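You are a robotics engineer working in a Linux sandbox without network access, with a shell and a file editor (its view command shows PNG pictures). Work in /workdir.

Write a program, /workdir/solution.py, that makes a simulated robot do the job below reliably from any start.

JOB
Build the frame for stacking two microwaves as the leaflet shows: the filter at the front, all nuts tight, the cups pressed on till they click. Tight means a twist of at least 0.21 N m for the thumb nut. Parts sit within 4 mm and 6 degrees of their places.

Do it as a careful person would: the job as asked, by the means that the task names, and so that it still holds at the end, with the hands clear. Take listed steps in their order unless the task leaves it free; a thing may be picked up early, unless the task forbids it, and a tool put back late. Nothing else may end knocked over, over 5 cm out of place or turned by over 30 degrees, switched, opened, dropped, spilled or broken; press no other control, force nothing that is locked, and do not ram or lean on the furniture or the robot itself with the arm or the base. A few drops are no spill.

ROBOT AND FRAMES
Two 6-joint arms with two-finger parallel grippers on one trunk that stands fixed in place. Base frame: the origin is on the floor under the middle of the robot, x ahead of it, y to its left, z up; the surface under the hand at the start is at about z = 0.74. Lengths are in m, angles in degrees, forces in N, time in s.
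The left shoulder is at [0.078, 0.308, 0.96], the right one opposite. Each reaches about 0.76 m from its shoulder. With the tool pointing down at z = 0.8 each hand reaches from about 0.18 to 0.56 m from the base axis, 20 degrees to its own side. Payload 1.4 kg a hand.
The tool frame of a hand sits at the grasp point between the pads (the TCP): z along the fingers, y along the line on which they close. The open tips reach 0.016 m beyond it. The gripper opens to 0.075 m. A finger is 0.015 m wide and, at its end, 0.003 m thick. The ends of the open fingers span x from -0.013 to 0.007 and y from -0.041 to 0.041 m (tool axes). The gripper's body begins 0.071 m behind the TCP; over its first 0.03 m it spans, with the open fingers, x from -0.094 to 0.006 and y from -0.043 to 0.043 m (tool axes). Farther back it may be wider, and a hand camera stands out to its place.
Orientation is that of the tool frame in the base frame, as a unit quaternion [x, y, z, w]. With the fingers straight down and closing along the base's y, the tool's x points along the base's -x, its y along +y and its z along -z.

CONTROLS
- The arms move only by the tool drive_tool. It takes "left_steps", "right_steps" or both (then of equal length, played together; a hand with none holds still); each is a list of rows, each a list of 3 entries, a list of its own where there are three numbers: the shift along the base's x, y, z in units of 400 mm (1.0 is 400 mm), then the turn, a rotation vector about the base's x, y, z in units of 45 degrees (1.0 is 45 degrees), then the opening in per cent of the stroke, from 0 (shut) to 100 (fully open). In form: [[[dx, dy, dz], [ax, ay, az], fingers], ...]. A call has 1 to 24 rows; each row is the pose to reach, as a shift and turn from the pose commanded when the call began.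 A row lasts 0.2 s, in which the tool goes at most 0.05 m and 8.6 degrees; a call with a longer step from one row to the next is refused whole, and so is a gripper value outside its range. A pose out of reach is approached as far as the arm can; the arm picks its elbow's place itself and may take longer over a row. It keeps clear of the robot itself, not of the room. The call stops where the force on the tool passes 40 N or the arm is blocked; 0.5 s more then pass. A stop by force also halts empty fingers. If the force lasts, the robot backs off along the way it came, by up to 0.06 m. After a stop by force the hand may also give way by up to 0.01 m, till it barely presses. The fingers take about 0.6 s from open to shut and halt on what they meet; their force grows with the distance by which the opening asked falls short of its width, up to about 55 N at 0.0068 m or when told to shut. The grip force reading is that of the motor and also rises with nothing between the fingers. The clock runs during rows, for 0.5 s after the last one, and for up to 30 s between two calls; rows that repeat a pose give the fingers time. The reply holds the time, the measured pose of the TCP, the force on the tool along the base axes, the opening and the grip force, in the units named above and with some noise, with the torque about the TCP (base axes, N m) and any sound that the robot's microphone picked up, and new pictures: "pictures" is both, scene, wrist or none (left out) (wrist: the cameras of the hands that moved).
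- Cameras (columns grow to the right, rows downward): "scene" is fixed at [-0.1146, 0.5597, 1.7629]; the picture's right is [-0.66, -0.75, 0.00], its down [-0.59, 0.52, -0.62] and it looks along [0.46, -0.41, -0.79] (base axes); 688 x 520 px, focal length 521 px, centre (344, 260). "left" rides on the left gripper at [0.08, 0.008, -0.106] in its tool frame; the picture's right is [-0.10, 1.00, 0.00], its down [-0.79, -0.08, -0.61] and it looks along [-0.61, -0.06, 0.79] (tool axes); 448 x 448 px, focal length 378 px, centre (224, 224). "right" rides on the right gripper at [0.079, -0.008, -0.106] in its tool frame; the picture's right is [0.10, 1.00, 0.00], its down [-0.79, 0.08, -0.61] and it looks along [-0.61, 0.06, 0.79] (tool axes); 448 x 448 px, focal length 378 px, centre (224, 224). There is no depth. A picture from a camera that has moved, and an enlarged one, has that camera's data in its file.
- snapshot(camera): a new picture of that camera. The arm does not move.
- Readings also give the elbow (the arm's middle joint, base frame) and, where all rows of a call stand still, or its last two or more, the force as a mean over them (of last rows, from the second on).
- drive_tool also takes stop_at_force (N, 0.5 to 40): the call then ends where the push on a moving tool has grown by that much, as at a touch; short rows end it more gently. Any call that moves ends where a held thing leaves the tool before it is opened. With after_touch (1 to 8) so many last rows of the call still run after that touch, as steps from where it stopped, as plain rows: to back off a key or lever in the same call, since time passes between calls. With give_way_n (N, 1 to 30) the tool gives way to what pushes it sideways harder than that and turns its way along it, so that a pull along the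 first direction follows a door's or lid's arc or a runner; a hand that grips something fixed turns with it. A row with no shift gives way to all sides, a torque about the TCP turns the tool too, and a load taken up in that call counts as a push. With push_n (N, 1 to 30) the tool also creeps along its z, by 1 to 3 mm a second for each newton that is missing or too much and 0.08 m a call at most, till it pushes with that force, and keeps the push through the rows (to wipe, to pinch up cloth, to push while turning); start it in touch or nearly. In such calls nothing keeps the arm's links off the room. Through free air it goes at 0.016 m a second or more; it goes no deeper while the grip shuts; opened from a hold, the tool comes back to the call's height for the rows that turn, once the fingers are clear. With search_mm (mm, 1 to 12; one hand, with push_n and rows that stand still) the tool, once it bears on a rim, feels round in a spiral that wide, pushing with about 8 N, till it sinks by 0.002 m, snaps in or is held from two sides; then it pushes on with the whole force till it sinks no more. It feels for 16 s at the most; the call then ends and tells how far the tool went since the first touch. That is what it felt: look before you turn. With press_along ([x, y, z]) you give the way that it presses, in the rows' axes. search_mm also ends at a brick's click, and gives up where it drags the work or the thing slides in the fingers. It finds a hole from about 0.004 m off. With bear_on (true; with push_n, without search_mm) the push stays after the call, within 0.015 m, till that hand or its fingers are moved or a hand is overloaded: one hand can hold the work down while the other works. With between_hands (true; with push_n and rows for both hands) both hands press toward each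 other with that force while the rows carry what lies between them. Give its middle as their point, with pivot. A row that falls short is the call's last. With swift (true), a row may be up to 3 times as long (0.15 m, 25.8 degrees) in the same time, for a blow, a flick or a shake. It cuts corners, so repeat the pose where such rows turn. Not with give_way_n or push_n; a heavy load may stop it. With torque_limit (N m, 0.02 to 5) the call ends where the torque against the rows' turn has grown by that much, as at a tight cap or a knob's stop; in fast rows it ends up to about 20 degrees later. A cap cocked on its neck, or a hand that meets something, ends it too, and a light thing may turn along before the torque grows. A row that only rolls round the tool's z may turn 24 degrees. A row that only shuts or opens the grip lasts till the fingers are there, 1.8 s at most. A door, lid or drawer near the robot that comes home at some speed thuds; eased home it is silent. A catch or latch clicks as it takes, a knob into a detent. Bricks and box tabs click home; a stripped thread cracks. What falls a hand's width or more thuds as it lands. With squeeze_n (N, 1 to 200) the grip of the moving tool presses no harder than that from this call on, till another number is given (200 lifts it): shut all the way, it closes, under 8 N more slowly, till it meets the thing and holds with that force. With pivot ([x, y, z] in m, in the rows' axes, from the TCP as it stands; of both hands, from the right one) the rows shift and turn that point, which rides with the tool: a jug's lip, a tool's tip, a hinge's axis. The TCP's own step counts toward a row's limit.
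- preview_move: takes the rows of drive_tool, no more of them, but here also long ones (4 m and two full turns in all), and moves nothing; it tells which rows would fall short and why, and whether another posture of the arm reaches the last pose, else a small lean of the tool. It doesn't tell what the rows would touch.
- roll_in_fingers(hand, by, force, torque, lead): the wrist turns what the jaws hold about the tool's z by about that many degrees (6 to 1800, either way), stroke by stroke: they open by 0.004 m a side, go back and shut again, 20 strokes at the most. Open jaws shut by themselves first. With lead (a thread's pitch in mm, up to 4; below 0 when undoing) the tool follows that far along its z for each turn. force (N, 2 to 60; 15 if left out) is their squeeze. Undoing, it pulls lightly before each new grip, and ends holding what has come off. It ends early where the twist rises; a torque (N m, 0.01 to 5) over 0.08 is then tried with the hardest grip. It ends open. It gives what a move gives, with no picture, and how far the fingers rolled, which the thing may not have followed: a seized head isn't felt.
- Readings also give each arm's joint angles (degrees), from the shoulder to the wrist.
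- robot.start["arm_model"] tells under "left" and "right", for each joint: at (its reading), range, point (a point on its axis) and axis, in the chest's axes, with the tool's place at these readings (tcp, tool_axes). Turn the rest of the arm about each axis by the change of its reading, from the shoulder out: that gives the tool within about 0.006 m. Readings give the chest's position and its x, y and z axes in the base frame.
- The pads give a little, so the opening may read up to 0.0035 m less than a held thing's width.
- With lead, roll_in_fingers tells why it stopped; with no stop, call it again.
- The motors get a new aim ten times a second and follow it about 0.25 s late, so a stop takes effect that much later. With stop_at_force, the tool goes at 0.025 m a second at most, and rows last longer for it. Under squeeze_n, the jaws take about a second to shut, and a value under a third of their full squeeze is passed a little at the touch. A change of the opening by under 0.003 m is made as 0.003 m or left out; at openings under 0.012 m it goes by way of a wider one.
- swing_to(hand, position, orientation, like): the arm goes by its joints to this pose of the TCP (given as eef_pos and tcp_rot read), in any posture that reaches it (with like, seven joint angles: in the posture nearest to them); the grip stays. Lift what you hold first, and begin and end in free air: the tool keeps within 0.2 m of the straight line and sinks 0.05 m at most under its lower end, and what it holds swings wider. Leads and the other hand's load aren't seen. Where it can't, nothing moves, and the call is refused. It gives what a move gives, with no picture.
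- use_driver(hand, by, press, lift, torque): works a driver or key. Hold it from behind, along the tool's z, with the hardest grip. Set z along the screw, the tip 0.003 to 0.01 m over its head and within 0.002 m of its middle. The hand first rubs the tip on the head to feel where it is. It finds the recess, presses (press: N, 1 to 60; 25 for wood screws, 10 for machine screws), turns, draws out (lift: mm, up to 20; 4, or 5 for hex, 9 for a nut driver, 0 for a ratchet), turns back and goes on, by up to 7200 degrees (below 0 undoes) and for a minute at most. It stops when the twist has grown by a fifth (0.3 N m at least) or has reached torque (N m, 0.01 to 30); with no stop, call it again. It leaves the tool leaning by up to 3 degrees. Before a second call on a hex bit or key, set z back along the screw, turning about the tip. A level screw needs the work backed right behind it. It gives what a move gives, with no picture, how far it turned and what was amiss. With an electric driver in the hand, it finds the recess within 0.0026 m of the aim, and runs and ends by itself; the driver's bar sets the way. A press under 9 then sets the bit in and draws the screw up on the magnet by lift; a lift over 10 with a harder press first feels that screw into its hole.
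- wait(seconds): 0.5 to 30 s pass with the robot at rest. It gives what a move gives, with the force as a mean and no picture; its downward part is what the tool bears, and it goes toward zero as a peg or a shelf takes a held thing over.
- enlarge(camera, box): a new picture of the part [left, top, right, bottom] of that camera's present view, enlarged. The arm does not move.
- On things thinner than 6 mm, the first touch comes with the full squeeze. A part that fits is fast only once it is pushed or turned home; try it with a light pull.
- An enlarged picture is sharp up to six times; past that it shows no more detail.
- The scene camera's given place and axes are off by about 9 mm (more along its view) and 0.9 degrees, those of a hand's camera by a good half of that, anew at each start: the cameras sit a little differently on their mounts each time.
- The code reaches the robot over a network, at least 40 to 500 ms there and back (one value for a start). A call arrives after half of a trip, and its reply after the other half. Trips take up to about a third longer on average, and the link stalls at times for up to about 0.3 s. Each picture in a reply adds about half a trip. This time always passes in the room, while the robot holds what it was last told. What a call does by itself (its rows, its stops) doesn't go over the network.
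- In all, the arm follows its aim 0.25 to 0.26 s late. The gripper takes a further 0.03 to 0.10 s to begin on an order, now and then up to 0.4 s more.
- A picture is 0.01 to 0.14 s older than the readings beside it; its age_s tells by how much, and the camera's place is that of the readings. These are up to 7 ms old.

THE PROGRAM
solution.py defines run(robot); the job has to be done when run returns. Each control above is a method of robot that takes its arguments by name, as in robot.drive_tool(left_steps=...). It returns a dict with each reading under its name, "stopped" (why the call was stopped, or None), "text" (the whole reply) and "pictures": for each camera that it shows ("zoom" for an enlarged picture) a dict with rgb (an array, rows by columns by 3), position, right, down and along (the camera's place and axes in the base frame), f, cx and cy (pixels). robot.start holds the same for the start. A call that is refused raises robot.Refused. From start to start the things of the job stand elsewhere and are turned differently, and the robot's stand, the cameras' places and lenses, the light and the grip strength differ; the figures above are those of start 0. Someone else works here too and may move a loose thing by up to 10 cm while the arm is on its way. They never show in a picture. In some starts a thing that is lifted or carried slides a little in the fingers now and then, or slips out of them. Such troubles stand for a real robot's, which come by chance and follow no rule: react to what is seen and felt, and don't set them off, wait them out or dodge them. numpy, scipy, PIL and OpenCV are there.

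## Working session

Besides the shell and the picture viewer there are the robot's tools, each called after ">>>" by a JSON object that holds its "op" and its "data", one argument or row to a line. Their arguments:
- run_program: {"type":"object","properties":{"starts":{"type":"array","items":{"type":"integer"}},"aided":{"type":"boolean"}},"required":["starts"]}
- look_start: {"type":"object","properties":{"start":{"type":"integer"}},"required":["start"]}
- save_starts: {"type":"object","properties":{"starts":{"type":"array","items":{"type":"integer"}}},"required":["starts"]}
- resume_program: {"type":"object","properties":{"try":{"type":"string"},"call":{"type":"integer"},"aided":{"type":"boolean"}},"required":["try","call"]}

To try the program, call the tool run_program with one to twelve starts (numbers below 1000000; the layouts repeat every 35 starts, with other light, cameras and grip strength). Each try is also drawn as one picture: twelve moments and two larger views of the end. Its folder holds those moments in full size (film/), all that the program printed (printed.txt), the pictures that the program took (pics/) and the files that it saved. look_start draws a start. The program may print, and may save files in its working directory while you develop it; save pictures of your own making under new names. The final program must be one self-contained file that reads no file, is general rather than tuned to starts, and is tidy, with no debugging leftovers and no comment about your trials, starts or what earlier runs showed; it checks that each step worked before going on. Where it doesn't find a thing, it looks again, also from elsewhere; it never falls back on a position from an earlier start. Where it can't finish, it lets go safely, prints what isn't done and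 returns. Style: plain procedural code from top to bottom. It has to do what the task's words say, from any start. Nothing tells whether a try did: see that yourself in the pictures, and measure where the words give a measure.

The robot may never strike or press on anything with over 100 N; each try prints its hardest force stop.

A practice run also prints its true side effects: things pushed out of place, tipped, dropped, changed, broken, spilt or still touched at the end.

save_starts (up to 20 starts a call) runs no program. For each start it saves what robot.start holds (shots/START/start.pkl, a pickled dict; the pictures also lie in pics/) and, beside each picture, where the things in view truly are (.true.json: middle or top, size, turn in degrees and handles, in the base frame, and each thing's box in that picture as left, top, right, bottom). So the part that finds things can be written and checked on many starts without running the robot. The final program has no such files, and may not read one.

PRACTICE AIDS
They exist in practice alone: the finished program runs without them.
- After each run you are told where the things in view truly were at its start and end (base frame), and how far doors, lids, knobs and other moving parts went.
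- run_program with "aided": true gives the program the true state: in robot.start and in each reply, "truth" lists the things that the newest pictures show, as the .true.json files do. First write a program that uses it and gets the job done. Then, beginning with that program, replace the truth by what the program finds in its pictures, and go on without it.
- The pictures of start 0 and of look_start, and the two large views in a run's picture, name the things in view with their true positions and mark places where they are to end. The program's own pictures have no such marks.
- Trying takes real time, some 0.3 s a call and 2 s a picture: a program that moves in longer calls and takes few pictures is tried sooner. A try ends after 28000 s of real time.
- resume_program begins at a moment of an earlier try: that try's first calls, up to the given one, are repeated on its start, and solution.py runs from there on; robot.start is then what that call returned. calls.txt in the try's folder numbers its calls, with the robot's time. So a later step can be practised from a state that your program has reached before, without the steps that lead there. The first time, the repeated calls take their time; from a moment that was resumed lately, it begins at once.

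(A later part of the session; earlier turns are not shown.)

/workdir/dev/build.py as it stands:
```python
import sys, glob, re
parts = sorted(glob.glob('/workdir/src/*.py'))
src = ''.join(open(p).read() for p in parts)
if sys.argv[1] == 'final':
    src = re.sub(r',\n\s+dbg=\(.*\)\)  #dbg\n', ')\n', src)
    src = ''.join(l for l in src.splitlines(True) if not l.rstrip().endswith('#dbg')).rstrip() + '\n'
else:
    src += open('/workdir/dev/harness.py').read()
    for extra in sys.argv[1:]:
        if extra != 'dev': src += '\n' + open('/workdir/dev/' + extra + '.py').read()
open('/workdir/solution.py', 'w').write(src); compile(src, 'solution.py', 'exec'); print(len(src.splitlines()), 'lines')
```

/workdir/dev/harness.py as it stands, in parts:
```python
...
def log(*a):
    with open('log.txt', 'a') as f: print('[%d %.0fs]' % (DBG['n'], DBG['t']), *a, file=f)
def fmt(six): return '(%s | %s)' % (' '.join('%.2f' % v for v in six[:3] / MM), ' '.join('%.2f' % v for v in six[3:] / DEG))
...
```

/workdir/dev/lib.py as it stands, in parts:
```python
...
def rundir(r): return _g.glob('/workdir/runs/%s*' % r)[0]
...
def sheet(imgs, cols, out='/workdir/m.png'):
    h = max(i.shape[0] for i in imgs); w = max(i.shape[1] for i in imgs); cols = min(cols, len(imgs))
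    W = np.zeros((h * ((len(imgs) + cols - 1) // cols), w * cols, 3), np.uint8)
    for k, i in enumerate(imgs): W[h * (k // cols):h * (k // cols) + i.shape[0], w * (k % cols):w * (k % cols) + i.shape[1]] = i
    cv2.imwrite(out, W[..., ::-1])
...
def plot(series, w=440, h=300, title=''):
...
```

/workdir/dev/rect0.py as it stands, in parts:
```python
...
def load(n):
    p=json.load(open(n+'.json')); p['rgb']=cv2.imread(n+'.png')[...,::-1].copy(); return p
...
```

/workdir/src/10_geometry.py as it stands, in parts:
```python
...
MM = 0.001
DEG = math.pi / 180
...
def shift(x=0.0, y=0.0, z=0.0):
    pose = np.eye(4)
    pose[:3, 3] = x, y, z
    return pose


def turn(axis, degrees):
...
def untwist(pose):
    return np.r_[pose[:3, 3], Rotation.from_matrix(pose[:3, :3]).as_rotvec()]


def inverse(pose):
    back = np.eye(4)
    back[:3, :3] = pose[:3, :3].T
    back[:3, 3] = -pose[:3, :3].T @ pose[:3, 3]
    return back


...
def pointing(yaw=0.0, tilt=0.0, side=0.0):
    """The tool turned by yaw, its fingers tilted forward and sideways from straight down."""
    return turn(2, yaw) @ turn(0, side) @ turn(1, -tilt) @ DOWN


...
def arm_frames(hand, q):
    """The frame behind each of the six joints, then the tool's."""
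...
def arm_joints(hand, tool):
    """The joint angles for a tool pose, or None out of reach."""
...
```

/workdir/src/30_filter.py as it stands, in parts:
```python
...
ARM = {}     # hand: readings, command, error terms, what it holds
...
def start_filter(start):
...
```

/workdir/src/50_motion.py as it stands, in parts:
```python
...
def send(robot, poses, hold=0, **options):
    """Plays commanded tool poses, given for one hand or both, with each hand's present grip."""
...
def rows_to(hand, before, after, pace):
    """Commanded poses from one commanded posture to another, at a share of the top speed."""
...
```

View /workdir/m.png

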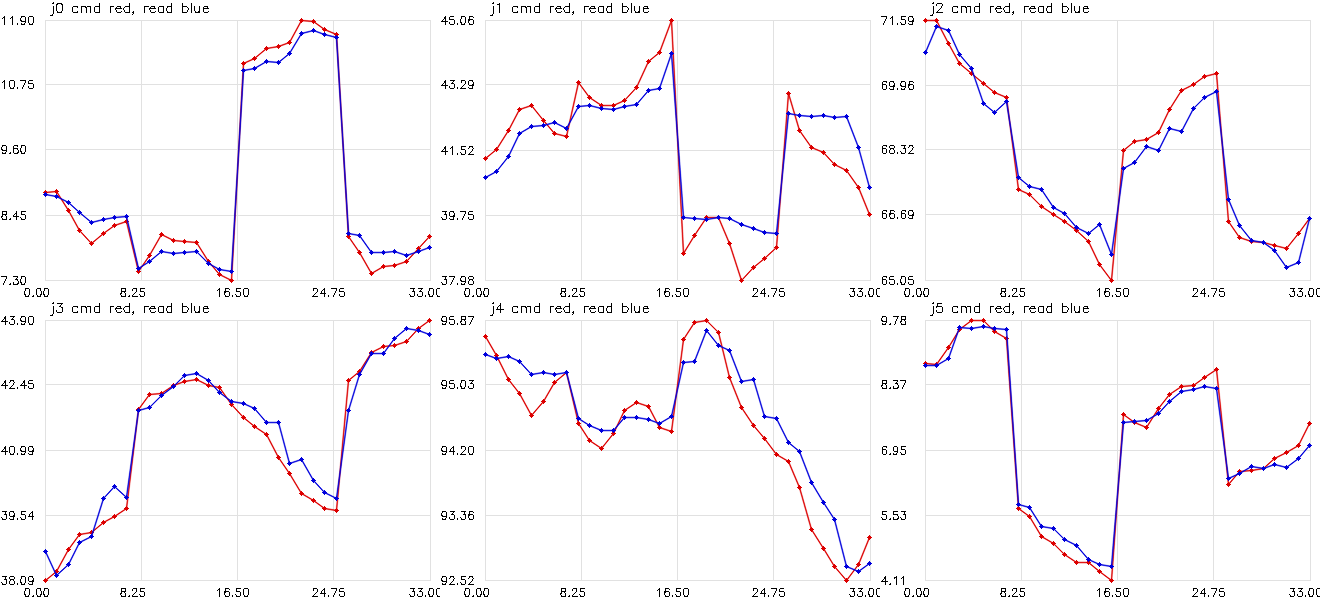

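```bash
cd /workdir; ls runs/00[789]*; for r in 007 008 009; do echo == $r; cut -c1-170 runs/${r}_start0/printed.txt | sed -n '1,200p' | awk 'NR%1==0' | head -34; done | sed 's/  */ /g' | tail -72
```

```text
runs/007_start0:
calls.txt
film
film.png
log.txt
pics
printed.txt
solution.py

runs/008_start0:
calls.txt
film
film.png
fr.npy
log.txt
pics
printed.txt
solution.py

runs/009_start0:
calls.txt
film
film.png
log.txt
pics
printed.txt
solution.py
== 007
Traceback (most recent call last):
 File "solution.py", line 95, in run
 r=send(robot,h,[fk(h,q)])
 File "solution.py", line 60, in send
 r = note(robot.drive_tool(**{h+'_steps': rows}, **kw))
 ~~~~~~~~~~~~~~~~^^^^^^^^^^^^^^^^^^^^^^^^^^^^
Refused: row 1 steps farther than a row can; nothing moved
== 008
!! stopped in row 13 (left hand): the force on the tool changed by as much as was asked; the commanded pose now lies on the row's line, as far along as the tool got []
== 009
!! None ["left hand out of reach, approached as far as the arm can: row 2 (row 2: the arm would meet the robot's body; short by 0.014 m and 1.0 degrees)"]
```

```bash
cd /workdir
cat > dev/e4.py <<'EOF'
def run(robot):
    start_filter(robot.start); h = 'left'
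    q0 = arm_joints(h, shift(0.5, 0.23, 0.93) @ pointing(0, 20)); d = np.array([1, 1, -1, 1, 1, 1.])
    def raw(q, n=0, hold=0, **kw):
        b = arm_joints(h, ARM[h]['command'])
        send(robot, {h: rows_to(h, b, q, 1) if not n else [arm_frames(h, b + (q - b) * (i + 1) / n)[6] for i in range(n)]}, hold, **kw)
    for step, n, hold, kw in ((0.3, 1, 0, {}), (0.3, 4, 0, {}), (0.3, 1, 3, {}), (0.08, 1, 0, {}), (0.02, 1, 0, {}), (0.6, 1, 0, {}), (0.3, 1, 0, dict(stop_at_force=35))):
        raw(q0 - 3 * d); raw(q0, 6); E = []; X = []
        for i in range(1, 17):
            raw(q0 + d * step * i, n, hold, **kw); A = ARM[h]
            E.append(arm_joints(h, A['read']) - arm_joints(h, A['command'])); X.append(np.r_[A['read'][:3, 3] - A['command'][:3, 3], untwist(A['read'] @ inverse(A['command']))[3:]])
        E = np.array(E); X = np.array(X)
        log(step, n, hold, kw, 'mean', np.round(E.mean(0) * d, 2), 'sd', np.round(E.std(0), 2), 'cart', fmt(X.std(0)), 'diff', fmt(np.diff(X, axis=0).std(0) / 1.414))
        if step in (0.02, 0.6): log(np.round(E.T, 2))
EOF
python3 dev/build.py cal e4
```

```text
1030 lines
```

>>> {"op": "run_program", "data": {
  "starts": [1]
}}

```text
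start 1: the program ran to its end; ended at 134 s after 126 calls; force stops 0; side effects: none; picture: runs/014_start1/film.png
truly, at the start (base frame, m): stacking plate middle [0.438, 0.003, 0.781], turned -86.0 degrees; air filter middle [0.215, 0.063, 0.772], turned -95.0 degrees; short vent panel middle [0.492, 0.398, 0.772], turned -2.0 degrees; top rail middle [0.497, 0.322, 0.768], turned -92.0 degrees; rear stop middle [0.77, 0.434, 0.764], turned 3.0 degrees; corner pillar middle [0.219, 0.579, 0.765], turned -117.0 degrees; corner pillar middle [0.315, 0.467, 0.773], turned 24.0 degrees; long vent panel middle [0.662, -0.039, 0.772], turned -92.0 degrees; short vent panel middle [0.466, -0.396, 0.772], turned -2.0 degrees; top rail middle [0.478, -0.321, 0.768], turned -92.0 degrees; rear stop middle [0.222, -0.556, 0.764], turned -29.0 degrees; corner pillar middle [0.489, -0.636, 0.765], turned -14.0 degrees; corner pillar middle [0.311, -0.641, 0.765], turned -34.0 degrees; thumb nut middle [0.298, 0.537, 0.755], turned -90.0 degrees; foot cup middle [0.442, 0.543, 0.757], turned 24.0 degrees; thumb nut middle [0.369, 0.555, 0.755], turned 13.0 degrees
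truly, at the end (base frame, m): stacking plate middle [0.438, 0.003, 0.781], turned -86.0 degrees; air filter middle [0.215, 0.063, 0.772], turned -95.0 degrees; short vent panel middle [0.492, 0.398, 0.772], turned -2.0 degrees; top rail middle [0.497, 0.322, 0.768], turned -92.0 degrees; rear stop middle [0.77, 0.434, 0.764], turned 3.0 degrees; corner pillar middle [0.219, 0.579, 0.765], turned -117.0 degrees; corner pillar middle [0.315, 0.467, 0.773], turned 24.0 degrees; long vent panel middle [0.662, -0.039, 0.772], turned -92.0 degrees; short vent panel middle [0.466, -0.396, 0.772], turned -2.0 degrees; top rail middle [0.478, -0.321, 0.768], turned -92.0 degrees; rear stop middle [0.222, -0.556, 0.764], turned -29.0 degrees; corner pillar middle [0.489, -0.636, 0.765], turned -14.0 degrees; corner pillar middle [0.311, -0.641, 0.765], turned -34.0 degrees; thumb nut middle [0.298, 0.537, 0.755], turned -90.0 degrees; foot cup middle [0.442, 0.543, 0.757], turned 24.0 degrees; thumb nut middle [0.369, 0.555, 0.755], turned 13.0 degrees
```

```bash
cd /workdir; cat runs/014*/log.txt | sed 's/  */ /g'
```

```text
[18 17s] 0.3 1 0 {} mean [-0.24 -0.76 -0.54 -0.25 -0.35 -0.24] sd [0.08 0.2 0.24 0.22 0.16 0.14] cart (0.31 0.42 0.62 | 0.16 0.18 0.12) diff (0.26 0.23 0.70 | 0.19 0.21 0.13)
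[36 43s] 0.3 4 0 {} mean [-0.28 -0.57 -0.4 -0.31 -0.32 -0.34] sd [0.09 0.21 0.31 0.24 0.17 0.17] cart (0.46 0.47 0.45 | 0.15 0.14 0.16) diff (0.44 0.43 0.37 | 0.16 0.14 0.17)
[54 69s] 0.3 1 3 {} mean [-0.37 -0.63 -0.58 -0.46 -0.42 -0.36] sd [0.07 0.2 0.34 0.25 0.17 0.13] cart (0.43 0.52 0.58 | 0.15 0.13 0.14) diff (0.29 0.26 0.56 | 0.17 0.16 0.15)
[72 85s] 0.08 1 0 {} mean [-0.35 -0.56 -0.54 -0.4 -0.43 -0.39] sd [0.09 0.11 0.15 0.13 0.18 0.11] cart (0.34 0.33 0.39 | 0.19 0.10 0.10) diff (0.25 0.30 0.30 | 0.15 0.09 0.09)
[90 101s] 0.02 1 0 {} mean [-0.43 -0.59 -0.45 -0.22 -0.43 -0.4 ] sd [0.05 0.25 0.36 0.32 0.14 0.13] cart (0.36 0.26 0.31 | 0.12 0.18 0.13) diff (0.10 0.24 0.17 | 0.07 0.10 0.08)
[90 101s] [[-0.58 -0.43 -0.45 -0.36 -0.36 -0.38 -0.4 -0.41 -0.43 -0.45 -0.39 -0.41 -0.43 -0.44 -0.45 -0.47]
 [-1.07 -1.12 -1.14 -0.43 -0.45 -0.47 -0.49 -0.5 -0.52 -0.52 -0.43 -0.42 -0.44 -0.46 -0.48 -0.5 ]
 [ 1.17 1.21 1.23 0.2 0.21 0.23 0.25 0.26 0.28 0.31 0.32 0.28 0.3 0.31 0.33 0.35]
 [-0.85 -0.85 -0.87 0.09 0.07 0.05 0.03 0.02 -0. -0.05 -0.17 -0.15 -0.17 -0.19 -0.21 -0.23]
 [-0.72 -0.68 -0.7 -0.26 -0.3 -0.32 -0.34 -0.35 -0.37 -0.39 -0.36 -0.38 -0.4 -0.42 -0.46 -0.48]
 [-0.71 -0.57 -0.59 -0.21 -0.33 -0.35 -0.37 -0.38 -0.4 -0.42 -0.25 -0.27 -0.29 -0.3 -0.43 -0.45]]
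[108 118s] 0.6 1 0 {} mean [-0.39 -0.57 -0.52 -0.42 -0.37 -0.41] sd [0.09 0.2 0.31 0.28 0.16 0.18] cart (0.53 0.52 0.57 | 0.14 0.19 0.13) diff (0.23 0.30 0.55 | 0.13 0.21 0.15)
[108 118s] [[-0.39 -0.43 -0.31 -0.28 -0.36 -0.33 -0.18 -0.35 -0.33 -0.42 -0.41 -0.47 -0.52 -0.54 -0.35 -0.49]
 [-0.4 -0.44 -0.97 -0.6 -0.61 -0.28 -0.66 -0.64 -0.85 -0.4 -0.56 -0.67 -0.15 -0.59 -0.62 -0.66]
 [ 0.33 0.35 1.06 0.7 0.68 0.16 0.63 0.78 0.92 0.07 0.67 0.74 -0.12 0.42 0.61 0.39]
 [-0.16 -0.2 -0.92 -0.57 -0.49 -0.01 -0.49 -0.56 -0.77 0.03 -0.54 -0.68 0.06 -0.46 -0.51 -0.42]
 [-0.22 -0.4 -0.15 -0.13 -0.48 -0.36 -0.16 -0.46 -0.46 -0.51 -0.44 -0.56 -0.43 -0.61 -0.12 -0.36]
 [-0.33 -0.53 -0.32 -0.23 -0.43 -0.35 -0.07 -0.35 -0.16 -0.59 -0.39 -0.7 -0.51 -0.79 -0.42 -0.43]]
[126 134s] 0.3 1 0 {'stop_at_force': 35} mean [-0.44 -0.55 -0.5 -0.42 -0.36 -0.39] sd [0.07 0.18 0.31 0.26 0.17 0.13] cart (0.70 0.39 0.44 | 0.15 0.16 0.15) diff (0.41 0.41 0.40 | 0.18 0.15 0.17)
```

```bash
cd /workdir
cat > dev/e4.py <<'EOF'
def run(robot):
    start_filter(robot.start); h = 'left'; D = []
    T0 = shift(0.5, 0.23, 0.93); R0 = pointing(0, 20)
    for tag, f, step in (('yaw', lambda a: T0 @ turn(2, a) @ R0, 0.06), ('roll', lambda a: T0 @ R0 @ turn(2, a), 0.06), ('pitch', lambda a: T0 @ turn(1, a) @ R0, 0.06), ('y', lambda a: T0 @ shift(y=a * MM) @ R0, 0.15), ('z', lambda a: T0 @ shift(z=-a * MM) @ R0, 0.3)):
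        send(robot, {h: rows_to(h, arm_joints(h, ARM[h]['command']), arm_joints(h, f(-80 * step)), 1)}, 1)
        send(robot, {h: [f(-80 * step * (1 - i / 8)) for i in range(9)]}, 1)
        for i in range(1, 41):
            send(robot, {h: [f(i * step)]}, 1); A = ARM[h]; D.append((tag, i * step, A['read'], A['command'], f(0)))
    pickle.dump(D, open('d.pkl', 'wb'))
EOF
python3 dev/build.py cal e4
cat > dev/t11.py <<'EOF'
exec(open('/workdir/dev/lib.py').read())
D=pickle.load(open(rundir('015')+'/d.pkl','rb')); imgs=[]
for kind in (0,1):
  for tag in ('yaw','roll','pitch','y','z'):
    E=[d for d in D if d[0]==tag]; a=np.array([d[1] for d in E])
    X=np.array([(d[2][:3,3]-d[4][:3,3])/MM if kind else untwist(d[2]@inverse(d[4]))[3:]/DEG for d in E]); X-=X[0]
    imgs.append(plot([(a,X[:,k],1) for k in range(3)],w=320,title=tag+(' pos' if kind else ' rot')+' xyz=rbg'))
sheet(imgs,5)
EOF
```

```text
1025 lines
```

>>> {"op": "run_program", "data": {
  "starts": [1]
}}

```text
start 1: the program ran to its end; ended at 227 s after 210 calls; force stops 0; side effects: none; picture: runs/015_start1/film.png
truly, at the start (base frame, m): stacking plate middle [0.438, 0.003, 0.781], turned -86.0 degrees; air filter middle [0.215, 0.063, 0.772], turned -95.0 degrees; short vent panel middle [0.492, 0.398, 0.772], turned -2.0 degrees; top rail middle [0.497, 0.322, 0.768], turned -92.0 degrees; rear stop middle [0.77, 0.434, 0.764], turned 3.0 degrees; corner pillar middle [0.219, 0.579, 0.765], turned -117.0 degrees; corner pillar middle [0.315, 0.467, 0.773], turned 24.0 degrees; long vent panel middle [0.662, -0.039, 0.772], turned -92.0 degrees; short vent panel middle [0.466, -0.396, 0.772], turned -2.0 degrees; top rail middle [0.478, -0.321, 0.768], turned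 -92.0 degrees; rear stop middle [0.222, -0.556, 0.764], turned -29.0 degrees; corner pillar middle [0.489, -0.636, 0.765], turned -14.0 degrees; corner pillar middle [0.311, -0.641, 0.765], turned -34.0 degrees; thumb nut middle [0.298, 0.537, 0.755], turned -90.0 degrees; foot cup middle [0.442, 0.543, 0.757], turned 24.0 degrees; thumb nut middle [0.369, 0.555, 0.755], turned 13.0 degrees
truly, at the end (base frame, m): stacking plate middle [0.438, 0.003, 0.781], turned -86.0 degrees; air filter middle [0.215, 0.063, 0.772], turned -95.0 degrees; short vent panel middle [0.492, 0.398, 0.772], turned -2.0 degrees; top rail middle [0.497, 0.322, 0.768], turned -92.0 degrees; rear stop middle [0.77, 0.434, 0.764], turned 3.0 degrees; corner pillar middle [0.219, 0.579, 0.765], turned -117.0 degrees; corner pillar middle [0.315, 0.467, 0.773], turned 24.0 degrees; long vent panel middle [0.662, -0.039, 0.772], turned -92.0 degrees; short vent panel middle [0.466, -0.396, 0.772], turned -2.0 degrees; top rail middle [0.478, -0.321, 0.768], turned -92.0 degrees; rear stop middle [0.222, -0.556, 0.764], turned -29.0 degrees; corner pillar middle [0.489, -0.636, 0.765], turned -14.0 degrees; corner pillar middle [0.311, -0.641, 0.765], turned -34.0 degrees; thumb nut middle [0.298, 0.537, 0.755], turned -90.0 degrees; foot cup middle [0.442, 0.543, 0.757], turned 24.0 degrees; thumb nut middle [0.369, 0.555, 0.755], turned 13.0 degrees
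```

```bash
cd /workdir; python3 dev/t11.py
```

```text
(no output)
```

View /workdir/m.png

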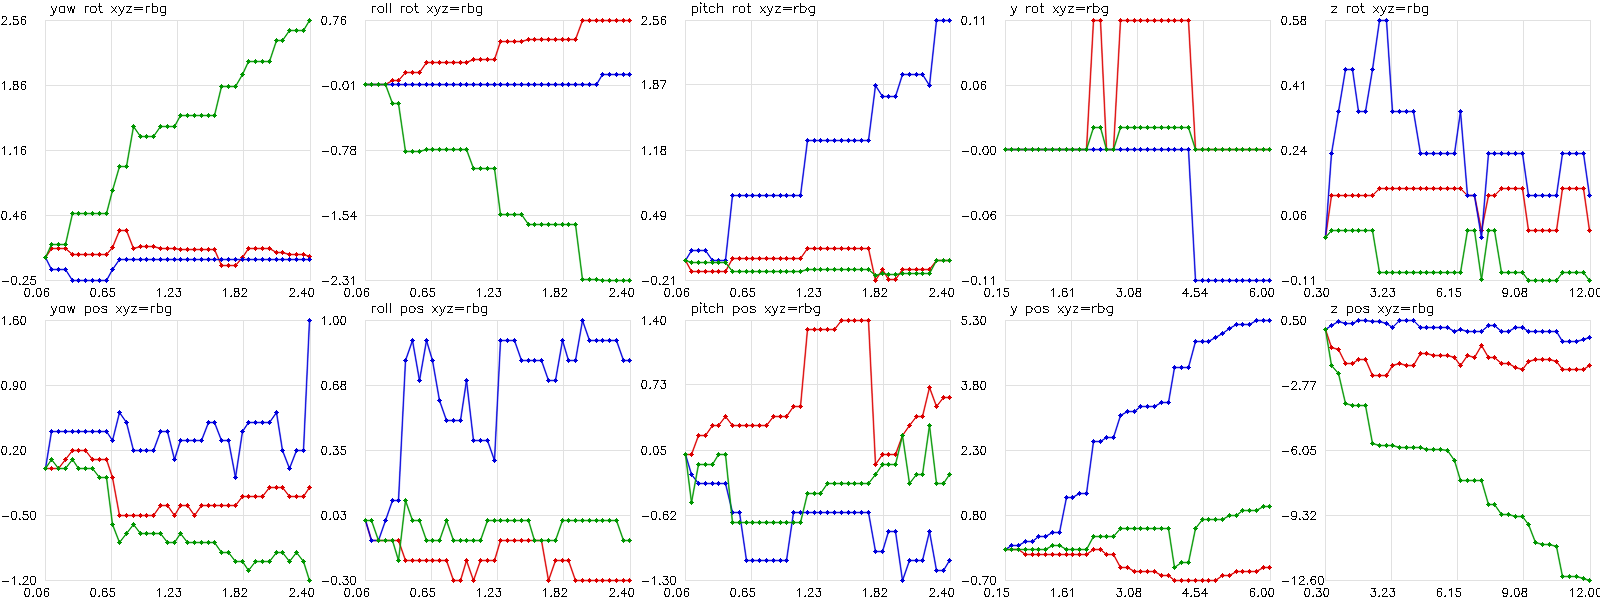

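```bash
cd /workdir; ls; ls src dev runs; wc -l src/* dev/*.py; cat src/10_geometry.py src/20_shapes.py
```

```text
dev
m.png
m2.png
pics
runs
shots
solution.py
src
start0
dev:
base0.py
base1.py
build.py
cal.py
cal0.py
cal1.py
cal2.py
cal3.py
e1.py
e2.py
e3.py
e4.py
harness.py
kin.py
lib.py
mont.py
rect0.py
show.py
t10.py
t11.py
t2.py
t3.py
t4.py
t5.py
t6.py
t7.py
t8.py
t9.py
t_cal.py
tab.py
vis0.py

runs:
002_start1
003_start0
004_start0
005_start0
006_start0
006_start1
007_start0
008_start0
009_start0
010_start1
011_start0
012_start0
012_start2
012_start3
013_start1
014_start1
015_start1

src:
10_geometry.py
20_shapes.py
30_filter.py
40_vision.py
50_motion.py
  158 src/10_geometry.py
  180 src/20_shapes.py
  188 src/30_filter.py
  232 src/40_vision.py
  172 src/50_motion.py
   25 dev/base0.py
   82 dev/base1.py
   11 dev/build.py
   32 dev/cal.py
   59 dev/cal0.py
   30 dev/cal1.py
   23 dev/cal2.py
   58 dev/cal3.py
   32 dev/e1.py
   23 dev/e2.py
   27 dev/e3.py
    9 dev/e4.py
   52 dev/harness.py
   29 dev/kin.py
   48 dev/lib.py
   14 dev/mont.py
   25 dev/rect0.py
    8 dev/show.py
   17 dev/t10.py
    8 dev/t11.py
   11 dev/t2.py
   13 dev/t3.py
   23 dev/t4.py
   22 dev/t5.py
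   13 dev/t6.py
   16 dev/t7.py
   33 dev/t8.py
   16 dev/t9.py
   18 dev/t_cal.py
   17 dev/tab.py
   87 dev/vis0.py
 1811 total
"""Builds the stacking frame for two microwaves with two soft arms.

One Kalman filter holds the errors of both arms and cameras and the pose of
every part. Edge models of the parts, fitted to the pictures, feed it.
Lengths are in metres, joint angles in degrees, poses are 4 x 4 matrices.
"""
import math

import cv2
import numpy as np
from scipy.ndimage import gaussian_filter1d
from scipy.spatial import ConvexHull
from scipy.spatial.transform import Rotation

MM = 0.001
DEG = math.pi / 180
TABLE = 0.74
SIDE = {'left': 1, 'right': -1}
OTHER = {'left': 'right', 'right': 'left'}
RANDOM = np.random.default_rng(1)


# ---------------------------------------------------------------- poses

def shift(x=0.0, y=0.0, z=0.0):
    pose = np.eye(4)
    pose[:3, 3] = x, y, z
    return pose


def turn(axis, degrees):
    i, j = (axis + 1) % 3, (axis + 2) % 3
    pose = np.eye(4)
    pose[i, i] = pose[j, j] = math.cos(degrees * DEG)
    pose[j, i] = math.sin(degrees * DEG)
    pose[i, j] = -pose[j, i]
    return pose


def twist(six):
    """The pose that a shift and a rotation vector stand for."""
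    pose = shift(*six[:3])
    pose[:3, :3] = cv2.Rodrigues(np.array(six[3:], float))[0]
    return pose


def untwist(pose):
    return np.r_[pose[:3, 3], Rotation.from_matrix(pose[:3, :3]).as_rotvec()]


def inverse(pose):
    back = np.eye(4)
    back[:3, :3] = pose[:3, :3].T
    back[:3, 3] = -pose[:3, :3].T @ pose[:3, 3]
    return back


def adjoint(pose):
    """Carries a small twist from a pose's own axes into its parent's."""
    out = np.zeros((6, 6))
    out[:3, :3] = out[3:, 3:] = pose[:3, :3]
    out[:3, 3:] = np.cross(pose[:3, 3], pose[:3, :3].T).T
    return out


def moved(pose, points):
    return np.asarray(points, float) @ pose[:3, :3].T + pose[:3, 3]


def between(a, b, share):
    step = untwist(inverse(a) @ b)
    return a @ twist(step * share)


def angle_between(a, b):
    cosine = (np.sum(a[:3, :3] * b[:3, :3]) - 1) / 2
    return math.acos(min(1.0, max(-1.0, cosine))) / DEG


def spread(x, y, z, about_x, about_y, about_z):
    """A covariance from deviations in millimetres and degrees."""
    return np.diag(np.array([x * MM, y * MM, z * MM,
                             about_x * DEG, about_y * DEG, about_z * DEG]) ** 2)


DOWN = turn(1, 180)


def pointing(yaw=0.0, tilt=0.0, side=0.0):
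    """The tool turned by yaw, its fingers tilted forward and sideways from straight down."""
    return turn(2, yaw) @ turn(0, side) @ turn(1, -tilt) @ DOWN


# ---------------------------------------------------------------- arm kinematics

LOW = np.array([-148.0, -88, 19, -88, 2, -118])
HIGH = np.array([173.0, 118, 175, 88, 178, 118])
JOINT_AXIS = (2, 1, 1, 1, 0, 2)
FLANGE = shift(-0.044, 0, -0.1663) @ DOWN


def arm_frames(hand, q):
    """The frame behind each of the six joints, then the tool's."""
    s = SIDE[hand]
    frames = [shift(0.06, 0.3 * s, 0.96) @ turn(2, -s * q[0])]
    frames.append(frames[-1] @ shift(0.02) @ turn(1, q[1]))
    frames.append(frames[-1] @ shift(z=0.264) @ turn(1, q[2] - 90))
    frames.append(frames[-1] @ shift(0.245, 0, 0.06) @ turn(1, q[3] - 90))
    frames.append(frames[-1] @ shift(z=-0.074) @ turn(0, s * (q[4] - 90)))
    frames.append(frames[-1] @ turn(2, s * q[5]))
    frames.append(frames[-1] @ FLANGE)
    return np.array(frames)


def joint_twists(hand, frames):
    """One column for each joint: the twist about the origin for a radian of it."""
    s = SIDE[hand]
    axes = frames[range(6), :3, JOINT_AXIS] * np.array([-s, 1, 1, 1, s, s])[:, None]
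    return np.c_[np.cross(frames[:6, :3, 3], axes), axes].T


def arm_joints(hand, tool):
    """The joint angles for a tool pose, or None out of reach."""
    s = SIDE[hand]
    wrist = tool[:3, 3] - 0.044 * tool[:3, 0] - 0.1663 * tool[:3, 2] - [0.06, 0.3 * s, 0.96]
    swing = math.atan2(wrist[1], wrist[0]) / DEG
    local = turn(2, -swing) @ tool
    pitch = math.atan2(local[0, 2], -local[2, 2])
    side = math.asin(min(1.0, max(-1.0, local[1, 2]))) / DEG
    out = math.hypot(wrist[0], wrist[1]) - 0.02 - 0.074 * math.sin(pitch)
    up = wrist[2] + 0.074 * math.cos(pitch)
    upper, fore = 0.264, math.hypot(0.245, 0.06)
    cosine = (out ** 2 + up ** 2 - upper ** 2 - fore ** 2) / (2 * upper * fore)
    if abs(cosine) > 1:
        return None
    bend = math.acos(cosine)
    shoulder = math.atan2(out, up) - math.atan2(fore * math.sin(bend), upper + fore * cosine)
    elbow = bend + math.atan2(0.06, 0.245)
    rest = turn(0, -side) @ turn(1, pitch / DEG) @ local @ DOWN
    return np.array([-s * swing, shoulder / DEG, elbow / DEG, 180 - (pitch + shoulder + elbow) / DEG,
                     90 + s * side, s * math.atan2(rest[1, 0], rest[0, 0]) / DEG])


def weight_torques(hand, q, load=None):
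    """What the arm's weight, and a load (mass, place in the tool frame), do to each joint."""
    frames = arm_frames(hand, q)
    at = frames[:, :3, 3]
    masses = [(1, 1.3, (at[1] + at[2]) / 2), (2, 0.9, (at[2] + at[3]) / 2),
              (3, 0.45, (at[3] + at[4]) / 2), (4, 0.35, at[4]),
              (5, 0.8, moved(frames[6], (-0.044, 0, -0.1)))]
    if load:
        masses.append((5, load[0], moved(frames[6], load[1])))
    wrenches = np.zeros((6, 6))
    for last, mass, place in masses:
        wrenches[:last + 1] += 9.81 * mass * np.array([0, 0, -1, -place[1], place[0], 0])
    return np.sum(wrenches * joint_twists(hand, frames).T, axis=1)


# ---------------------------------------------------------------- shapes, in millimetres

def block(x, y, z):
    return np.array([(a, b, c) for a in x for b in y for c in z], float)


def ring(x, y, z, radius, count=48):
    angles = np.linspace(0, 2 * math.pi, count + 1)
    return np.c_[x + radius * np.cos(angles), y + radius * np.sin(angles), np.full(count + 1, z)]


def drum(x, y, z, radius):
    return np.vstack([ring(x, y, end, radius, 12)[:-1] for end in z])


def outline(corners):
    return [np.array([a, b], float) for a, b in zip(corners, list(corners[1:]) + [corners[0]])]


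def rectangle(x, y, z):
    return outline([(x[0], y[0], z), (x[1], y[0], z), (x[1], y[1], z), (x[0], y[1], z)])


def uprights(corners, z):
    return [np.array([(x, y, z[0]), (x, y, z[1])], float) for x, y in corners]


def block_edges(x, y, z):
    return rectangle(x, y, z[0]) + rectangle(x, y, z[1]) + uprights([(a, b) for a in x for b in y], z)


def hull_planes(points):
    """Rows (normal, offset) that are negative inside the points' hull, in metres."""
    return np.unique(np.round(ConvexHull(np.asarray(points) * MM).equations, 6), axis=0)


def filling(corners, step):
    """Balls (x, y, z, radius) that roughly fill the box round some corners, in metres."""
    low, high = corners.min(axis=0), corners.max(axis=0)
    radius = min((high - low).min() / 2, step / 2)
    axes = [np.linspace(a + radius, b - radius, int(math.ceil((b - a - 2 * radius) / step)) + 1)
            for a, b in zip(low, high)]
    return np.array([(*centre, radius) for centre in block(*axes)]) * MM


def shape(solids, edges=(), rounds=(), mass=0.0):
    """Convex solids for hiding and touching, sampled edges, and upright cylinders for their outlines."""
    points, tangents, groups = [np.zeros((0, 3))], [np.zeros((0, 3))], []
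    for group, line in enumerate(edges):
        for a, b in zip(line[:-1], line[1:]):
            length = np.linalg.norm(b - a)
            count = int(math.ceil(length / (0.7 if length < 60 else 1.5)))
            points.append(a + (b - a) * (np.arange(count)[:, None] + 0.5) / count)
            tangents.append(np.tile((b - a) / length, (count, 1)))
            groups += [group] * count
    corners = np.vstack(solids)
    return dict(points=np.vstack(points) * MM, tangents=np.vstack(tangents), groups=np.array(groups, int),
                rounds=np.array(rounds, float) * MM, solids=[hull_planes(solid) for solid in solids],
                corners=corners * MM, size=np.ptp(corners, axis=0).max() * MM, mass=mass,
                balls=np.vstack([filling(solid, 12) for solid in solids]))


STUDS = [(x, y) for x in (-130, 130) for y in (-230, 230)]


def plate_shape():
    solids = [block((-160, 160), (-260, 260), (0, 3))]
    edges = rectangle((-159.7, 159.7), (-259.7, 259.7), 2.7) + rectangle((-110, -70), (-70, 70), 3.4)
    for x, y in STUDS:
        boss = (x - 9.5, x + 9.5), (y - 9.5, y + 9.5), (3, 11)
        solids += [block(*boss), drum(x, y, (3, 83), 4)]
        edges += [ring(x, y, 82.7, 3.45, 16)]
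    return shape(solids, edges, [(x, y, 14, 81, 3.9) for x, y in STUDS])


def pillar_shape():
    edges = []
    for quarter in range(4):
        face = []
        for z in (-25, 25):
            face += [np.array(pair, float) for pair in (
                [(20, -20, z), (20, -3.3, z)], [(20, 3.3, z), (20, 20, z)], [(10.4, -10.4, z), (10.4, 10.4, z)])]
        face += uprights([(20, 20)], (-25, 25)) + uprights([(20, -2), (20, 2)], (-21, 21))
        edges += [moved(turn(2, 90 * quarter), line) for line in face]
    return shape([block((-20, 20), (-20, 20), (-25, 25))], edges, mass=0.05)


def panel_shape(length, mass):
    sides = (-length / 2, length / 2), (-1.5, 1.5), (-24, 24)
    return shape([block(*sides)], block_edges(*sides), mass=mass)


def rail_shape():
    sides = (-204.5, 232.5), (-22.5, 22.5), (-5, 5)
    edges = block_edges(*sides) + rectangle((213.5, 220.5), (-10.25, 10.25), 5)
    edges += [ring(x, 0, 5, 4.9, 24) for x in (-130, 130)] + [ring(x, 0, 12, 4.75, 24) for x in (-180, 180)]
    return shape([block(*sides)] + [drum(x, 0, (5, 12), 4.75) for x in (-180, 180)], edges, mass=0.2)


def nut_shape():
    edges = [ring(0, 0, z, radius) for z in (-7.25, 7.25) for radius in (14.2, 4.25)]
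    return shape([drum(0, 0, (-7.25, 7.25), 14.2)], edges, [(0, 0, -7, 7, 14.4)], mass=0.02)


def cup_shape():
    edges = [ring(0, 0, -9, 20), ring(0, 0, 9, 20), ring(0, 0, 9, 15)]
    return shape([drum(0, 0, (-9, 9), 20)], edges, [(0, 0, -9, 9, 20)], mass=0.02)


def stop_shape():
    body, tongue = ((-7, 7), (-18, 18), (-15.5, 24.5)), ((-2.75, 2.75), (-9.5, 9.5), (-24.5, -15.5))
    return shape([block(*body), block(*tongue)], block_edges(*body) + block_edges(*tongue), mass=0.02)


SHAPE = {
    'plate': plate_shape(), 'pillar': pillar_shape(), 'rail': rail_shape(),
    'short vent': panel_shape(230, 0.04), 'long vent': panel_shape(430, 0.07), 'filter': panel_shape(430, 0.07),
    'nut': nut_shape(), 'cup': cup_shape(), 'stop': stop_shape(),
}

# A finger's cross-sections in the tool frame: z, x from, x to, thickness.
FINGER = np.array([(16, -7, 5, 3), (0, -20, 5, 6), (-22, -40, 4, 11), (-38, -60, 3, 19), (-57, -97, 2, 27)], float)
FINGER_SOLIDS = {s: [hull_planes(np.vstack([block((a, b), (0, s * thick), (z,)) for z, a, b, thick in FINGER[i:i + 2]]))
                     for i in range(len(FINGER) - 1)] for s in (1, -1)}
TOOL_BLOCKS = [block((-97, 2), (-46, 46), (-85, -57)), block((-75, -13), (-31, 31), (-200, -85)),
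               block((-142, -75), (-31, 31), (-215, -140)), block((70, 101), (-20, 20), (-135, -106)),
               block((-15, 75), (-16, 16), (-160, -128))]
LINK_BLOCKS = {1: block((-40, 40), (-45, 45), (-35, 300)), 2: block((-35, 280), (-42, 42), (-30, 98)),
               3: block((-35, 35), (-35, 35), (-100, 30))}
ROBOT_BLOCKS = [block((-400, 158), (-440, 440), (845, 895)), block((-60, 60), (-80, 80), (895, 1400))] + [
    block((10, 110), (y - 50, y + 50), (895, 1000)) for y in (-300, 300)]


def finger_balls():
    balls = []
    for z in (14.5, 10, 5, 0, -6, -13, -21, -30, -40, -50):
        a, b, thick = (np.interp(-z, -FINGER[:, 0], FINGER[:, i]) for i in (1, 2, 3))
        for x in np.linspace(a + thick / 2, b - thick / 2, int((b - a) / max(thick, 5)) + 1):
            balls.append((x, thick / 2, z, thick / 2))
    return np.array(balls) * MM


FINGER_BALLS = finger_balls()
TOOL_BALLS = np.vstack([filling(corners, 26) for corners in TOOL_BLOCKS])
LINK_BALLS = {link: filling(corners, 80) for link, corners in LINK_BLOCKS.items()}
TOOL_SOLIDS = [hull_planes(corners) for corners in TOOL_BLOCKS]
LINK_SOLIDS = {link: hull_planes(corners) for link, corners in LINK_BLOCKS.items()}
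ROBOT_SOLIDS = [hull_planes(corners) for corners in ROBOT_BLOCKS]
TABLE_SOLID = hull_planes(block((100, 1200), (-1000, 1000), (600, 740)))


def placed(planes, pose, grow=0.0):
    planes = planes @ inverse(pose)
    planes[:, 3] -= grow
    return planes


def arm_solids(hand, grow=0.0):
    frames = true_frames(hand, true_joints(hand))
    solids = [placed(planes, frames[link], grow) for link, planes in LINK_SOLIDS.items()]
    solids += [placed(planes, frames[6], grow) for planes in TOOL_SOLIDS]
    for s, pieces in FINGER_SOLIDS.items():
        solids += [placed(planes, frames[6] @ shift(y=s * ARM[hand]['opening'] / 2), grow) for planes in pieces]
    return solids


def body_solids(name, grow=0.0):
    pose = where(name)
    return [placed(planes, pose, grow) for planes in SHAPE[BODY[name]['kind']]['solids']]


def things():
    return [name for name, body in BODY.items() if body['kind']]


def bundle(solids):
    """All planes in one array, with the row at which each solid begins."""
    return np.vstack(solids), np.cumsum([0] + [len(planes) for planes in solids[:-1]])
```

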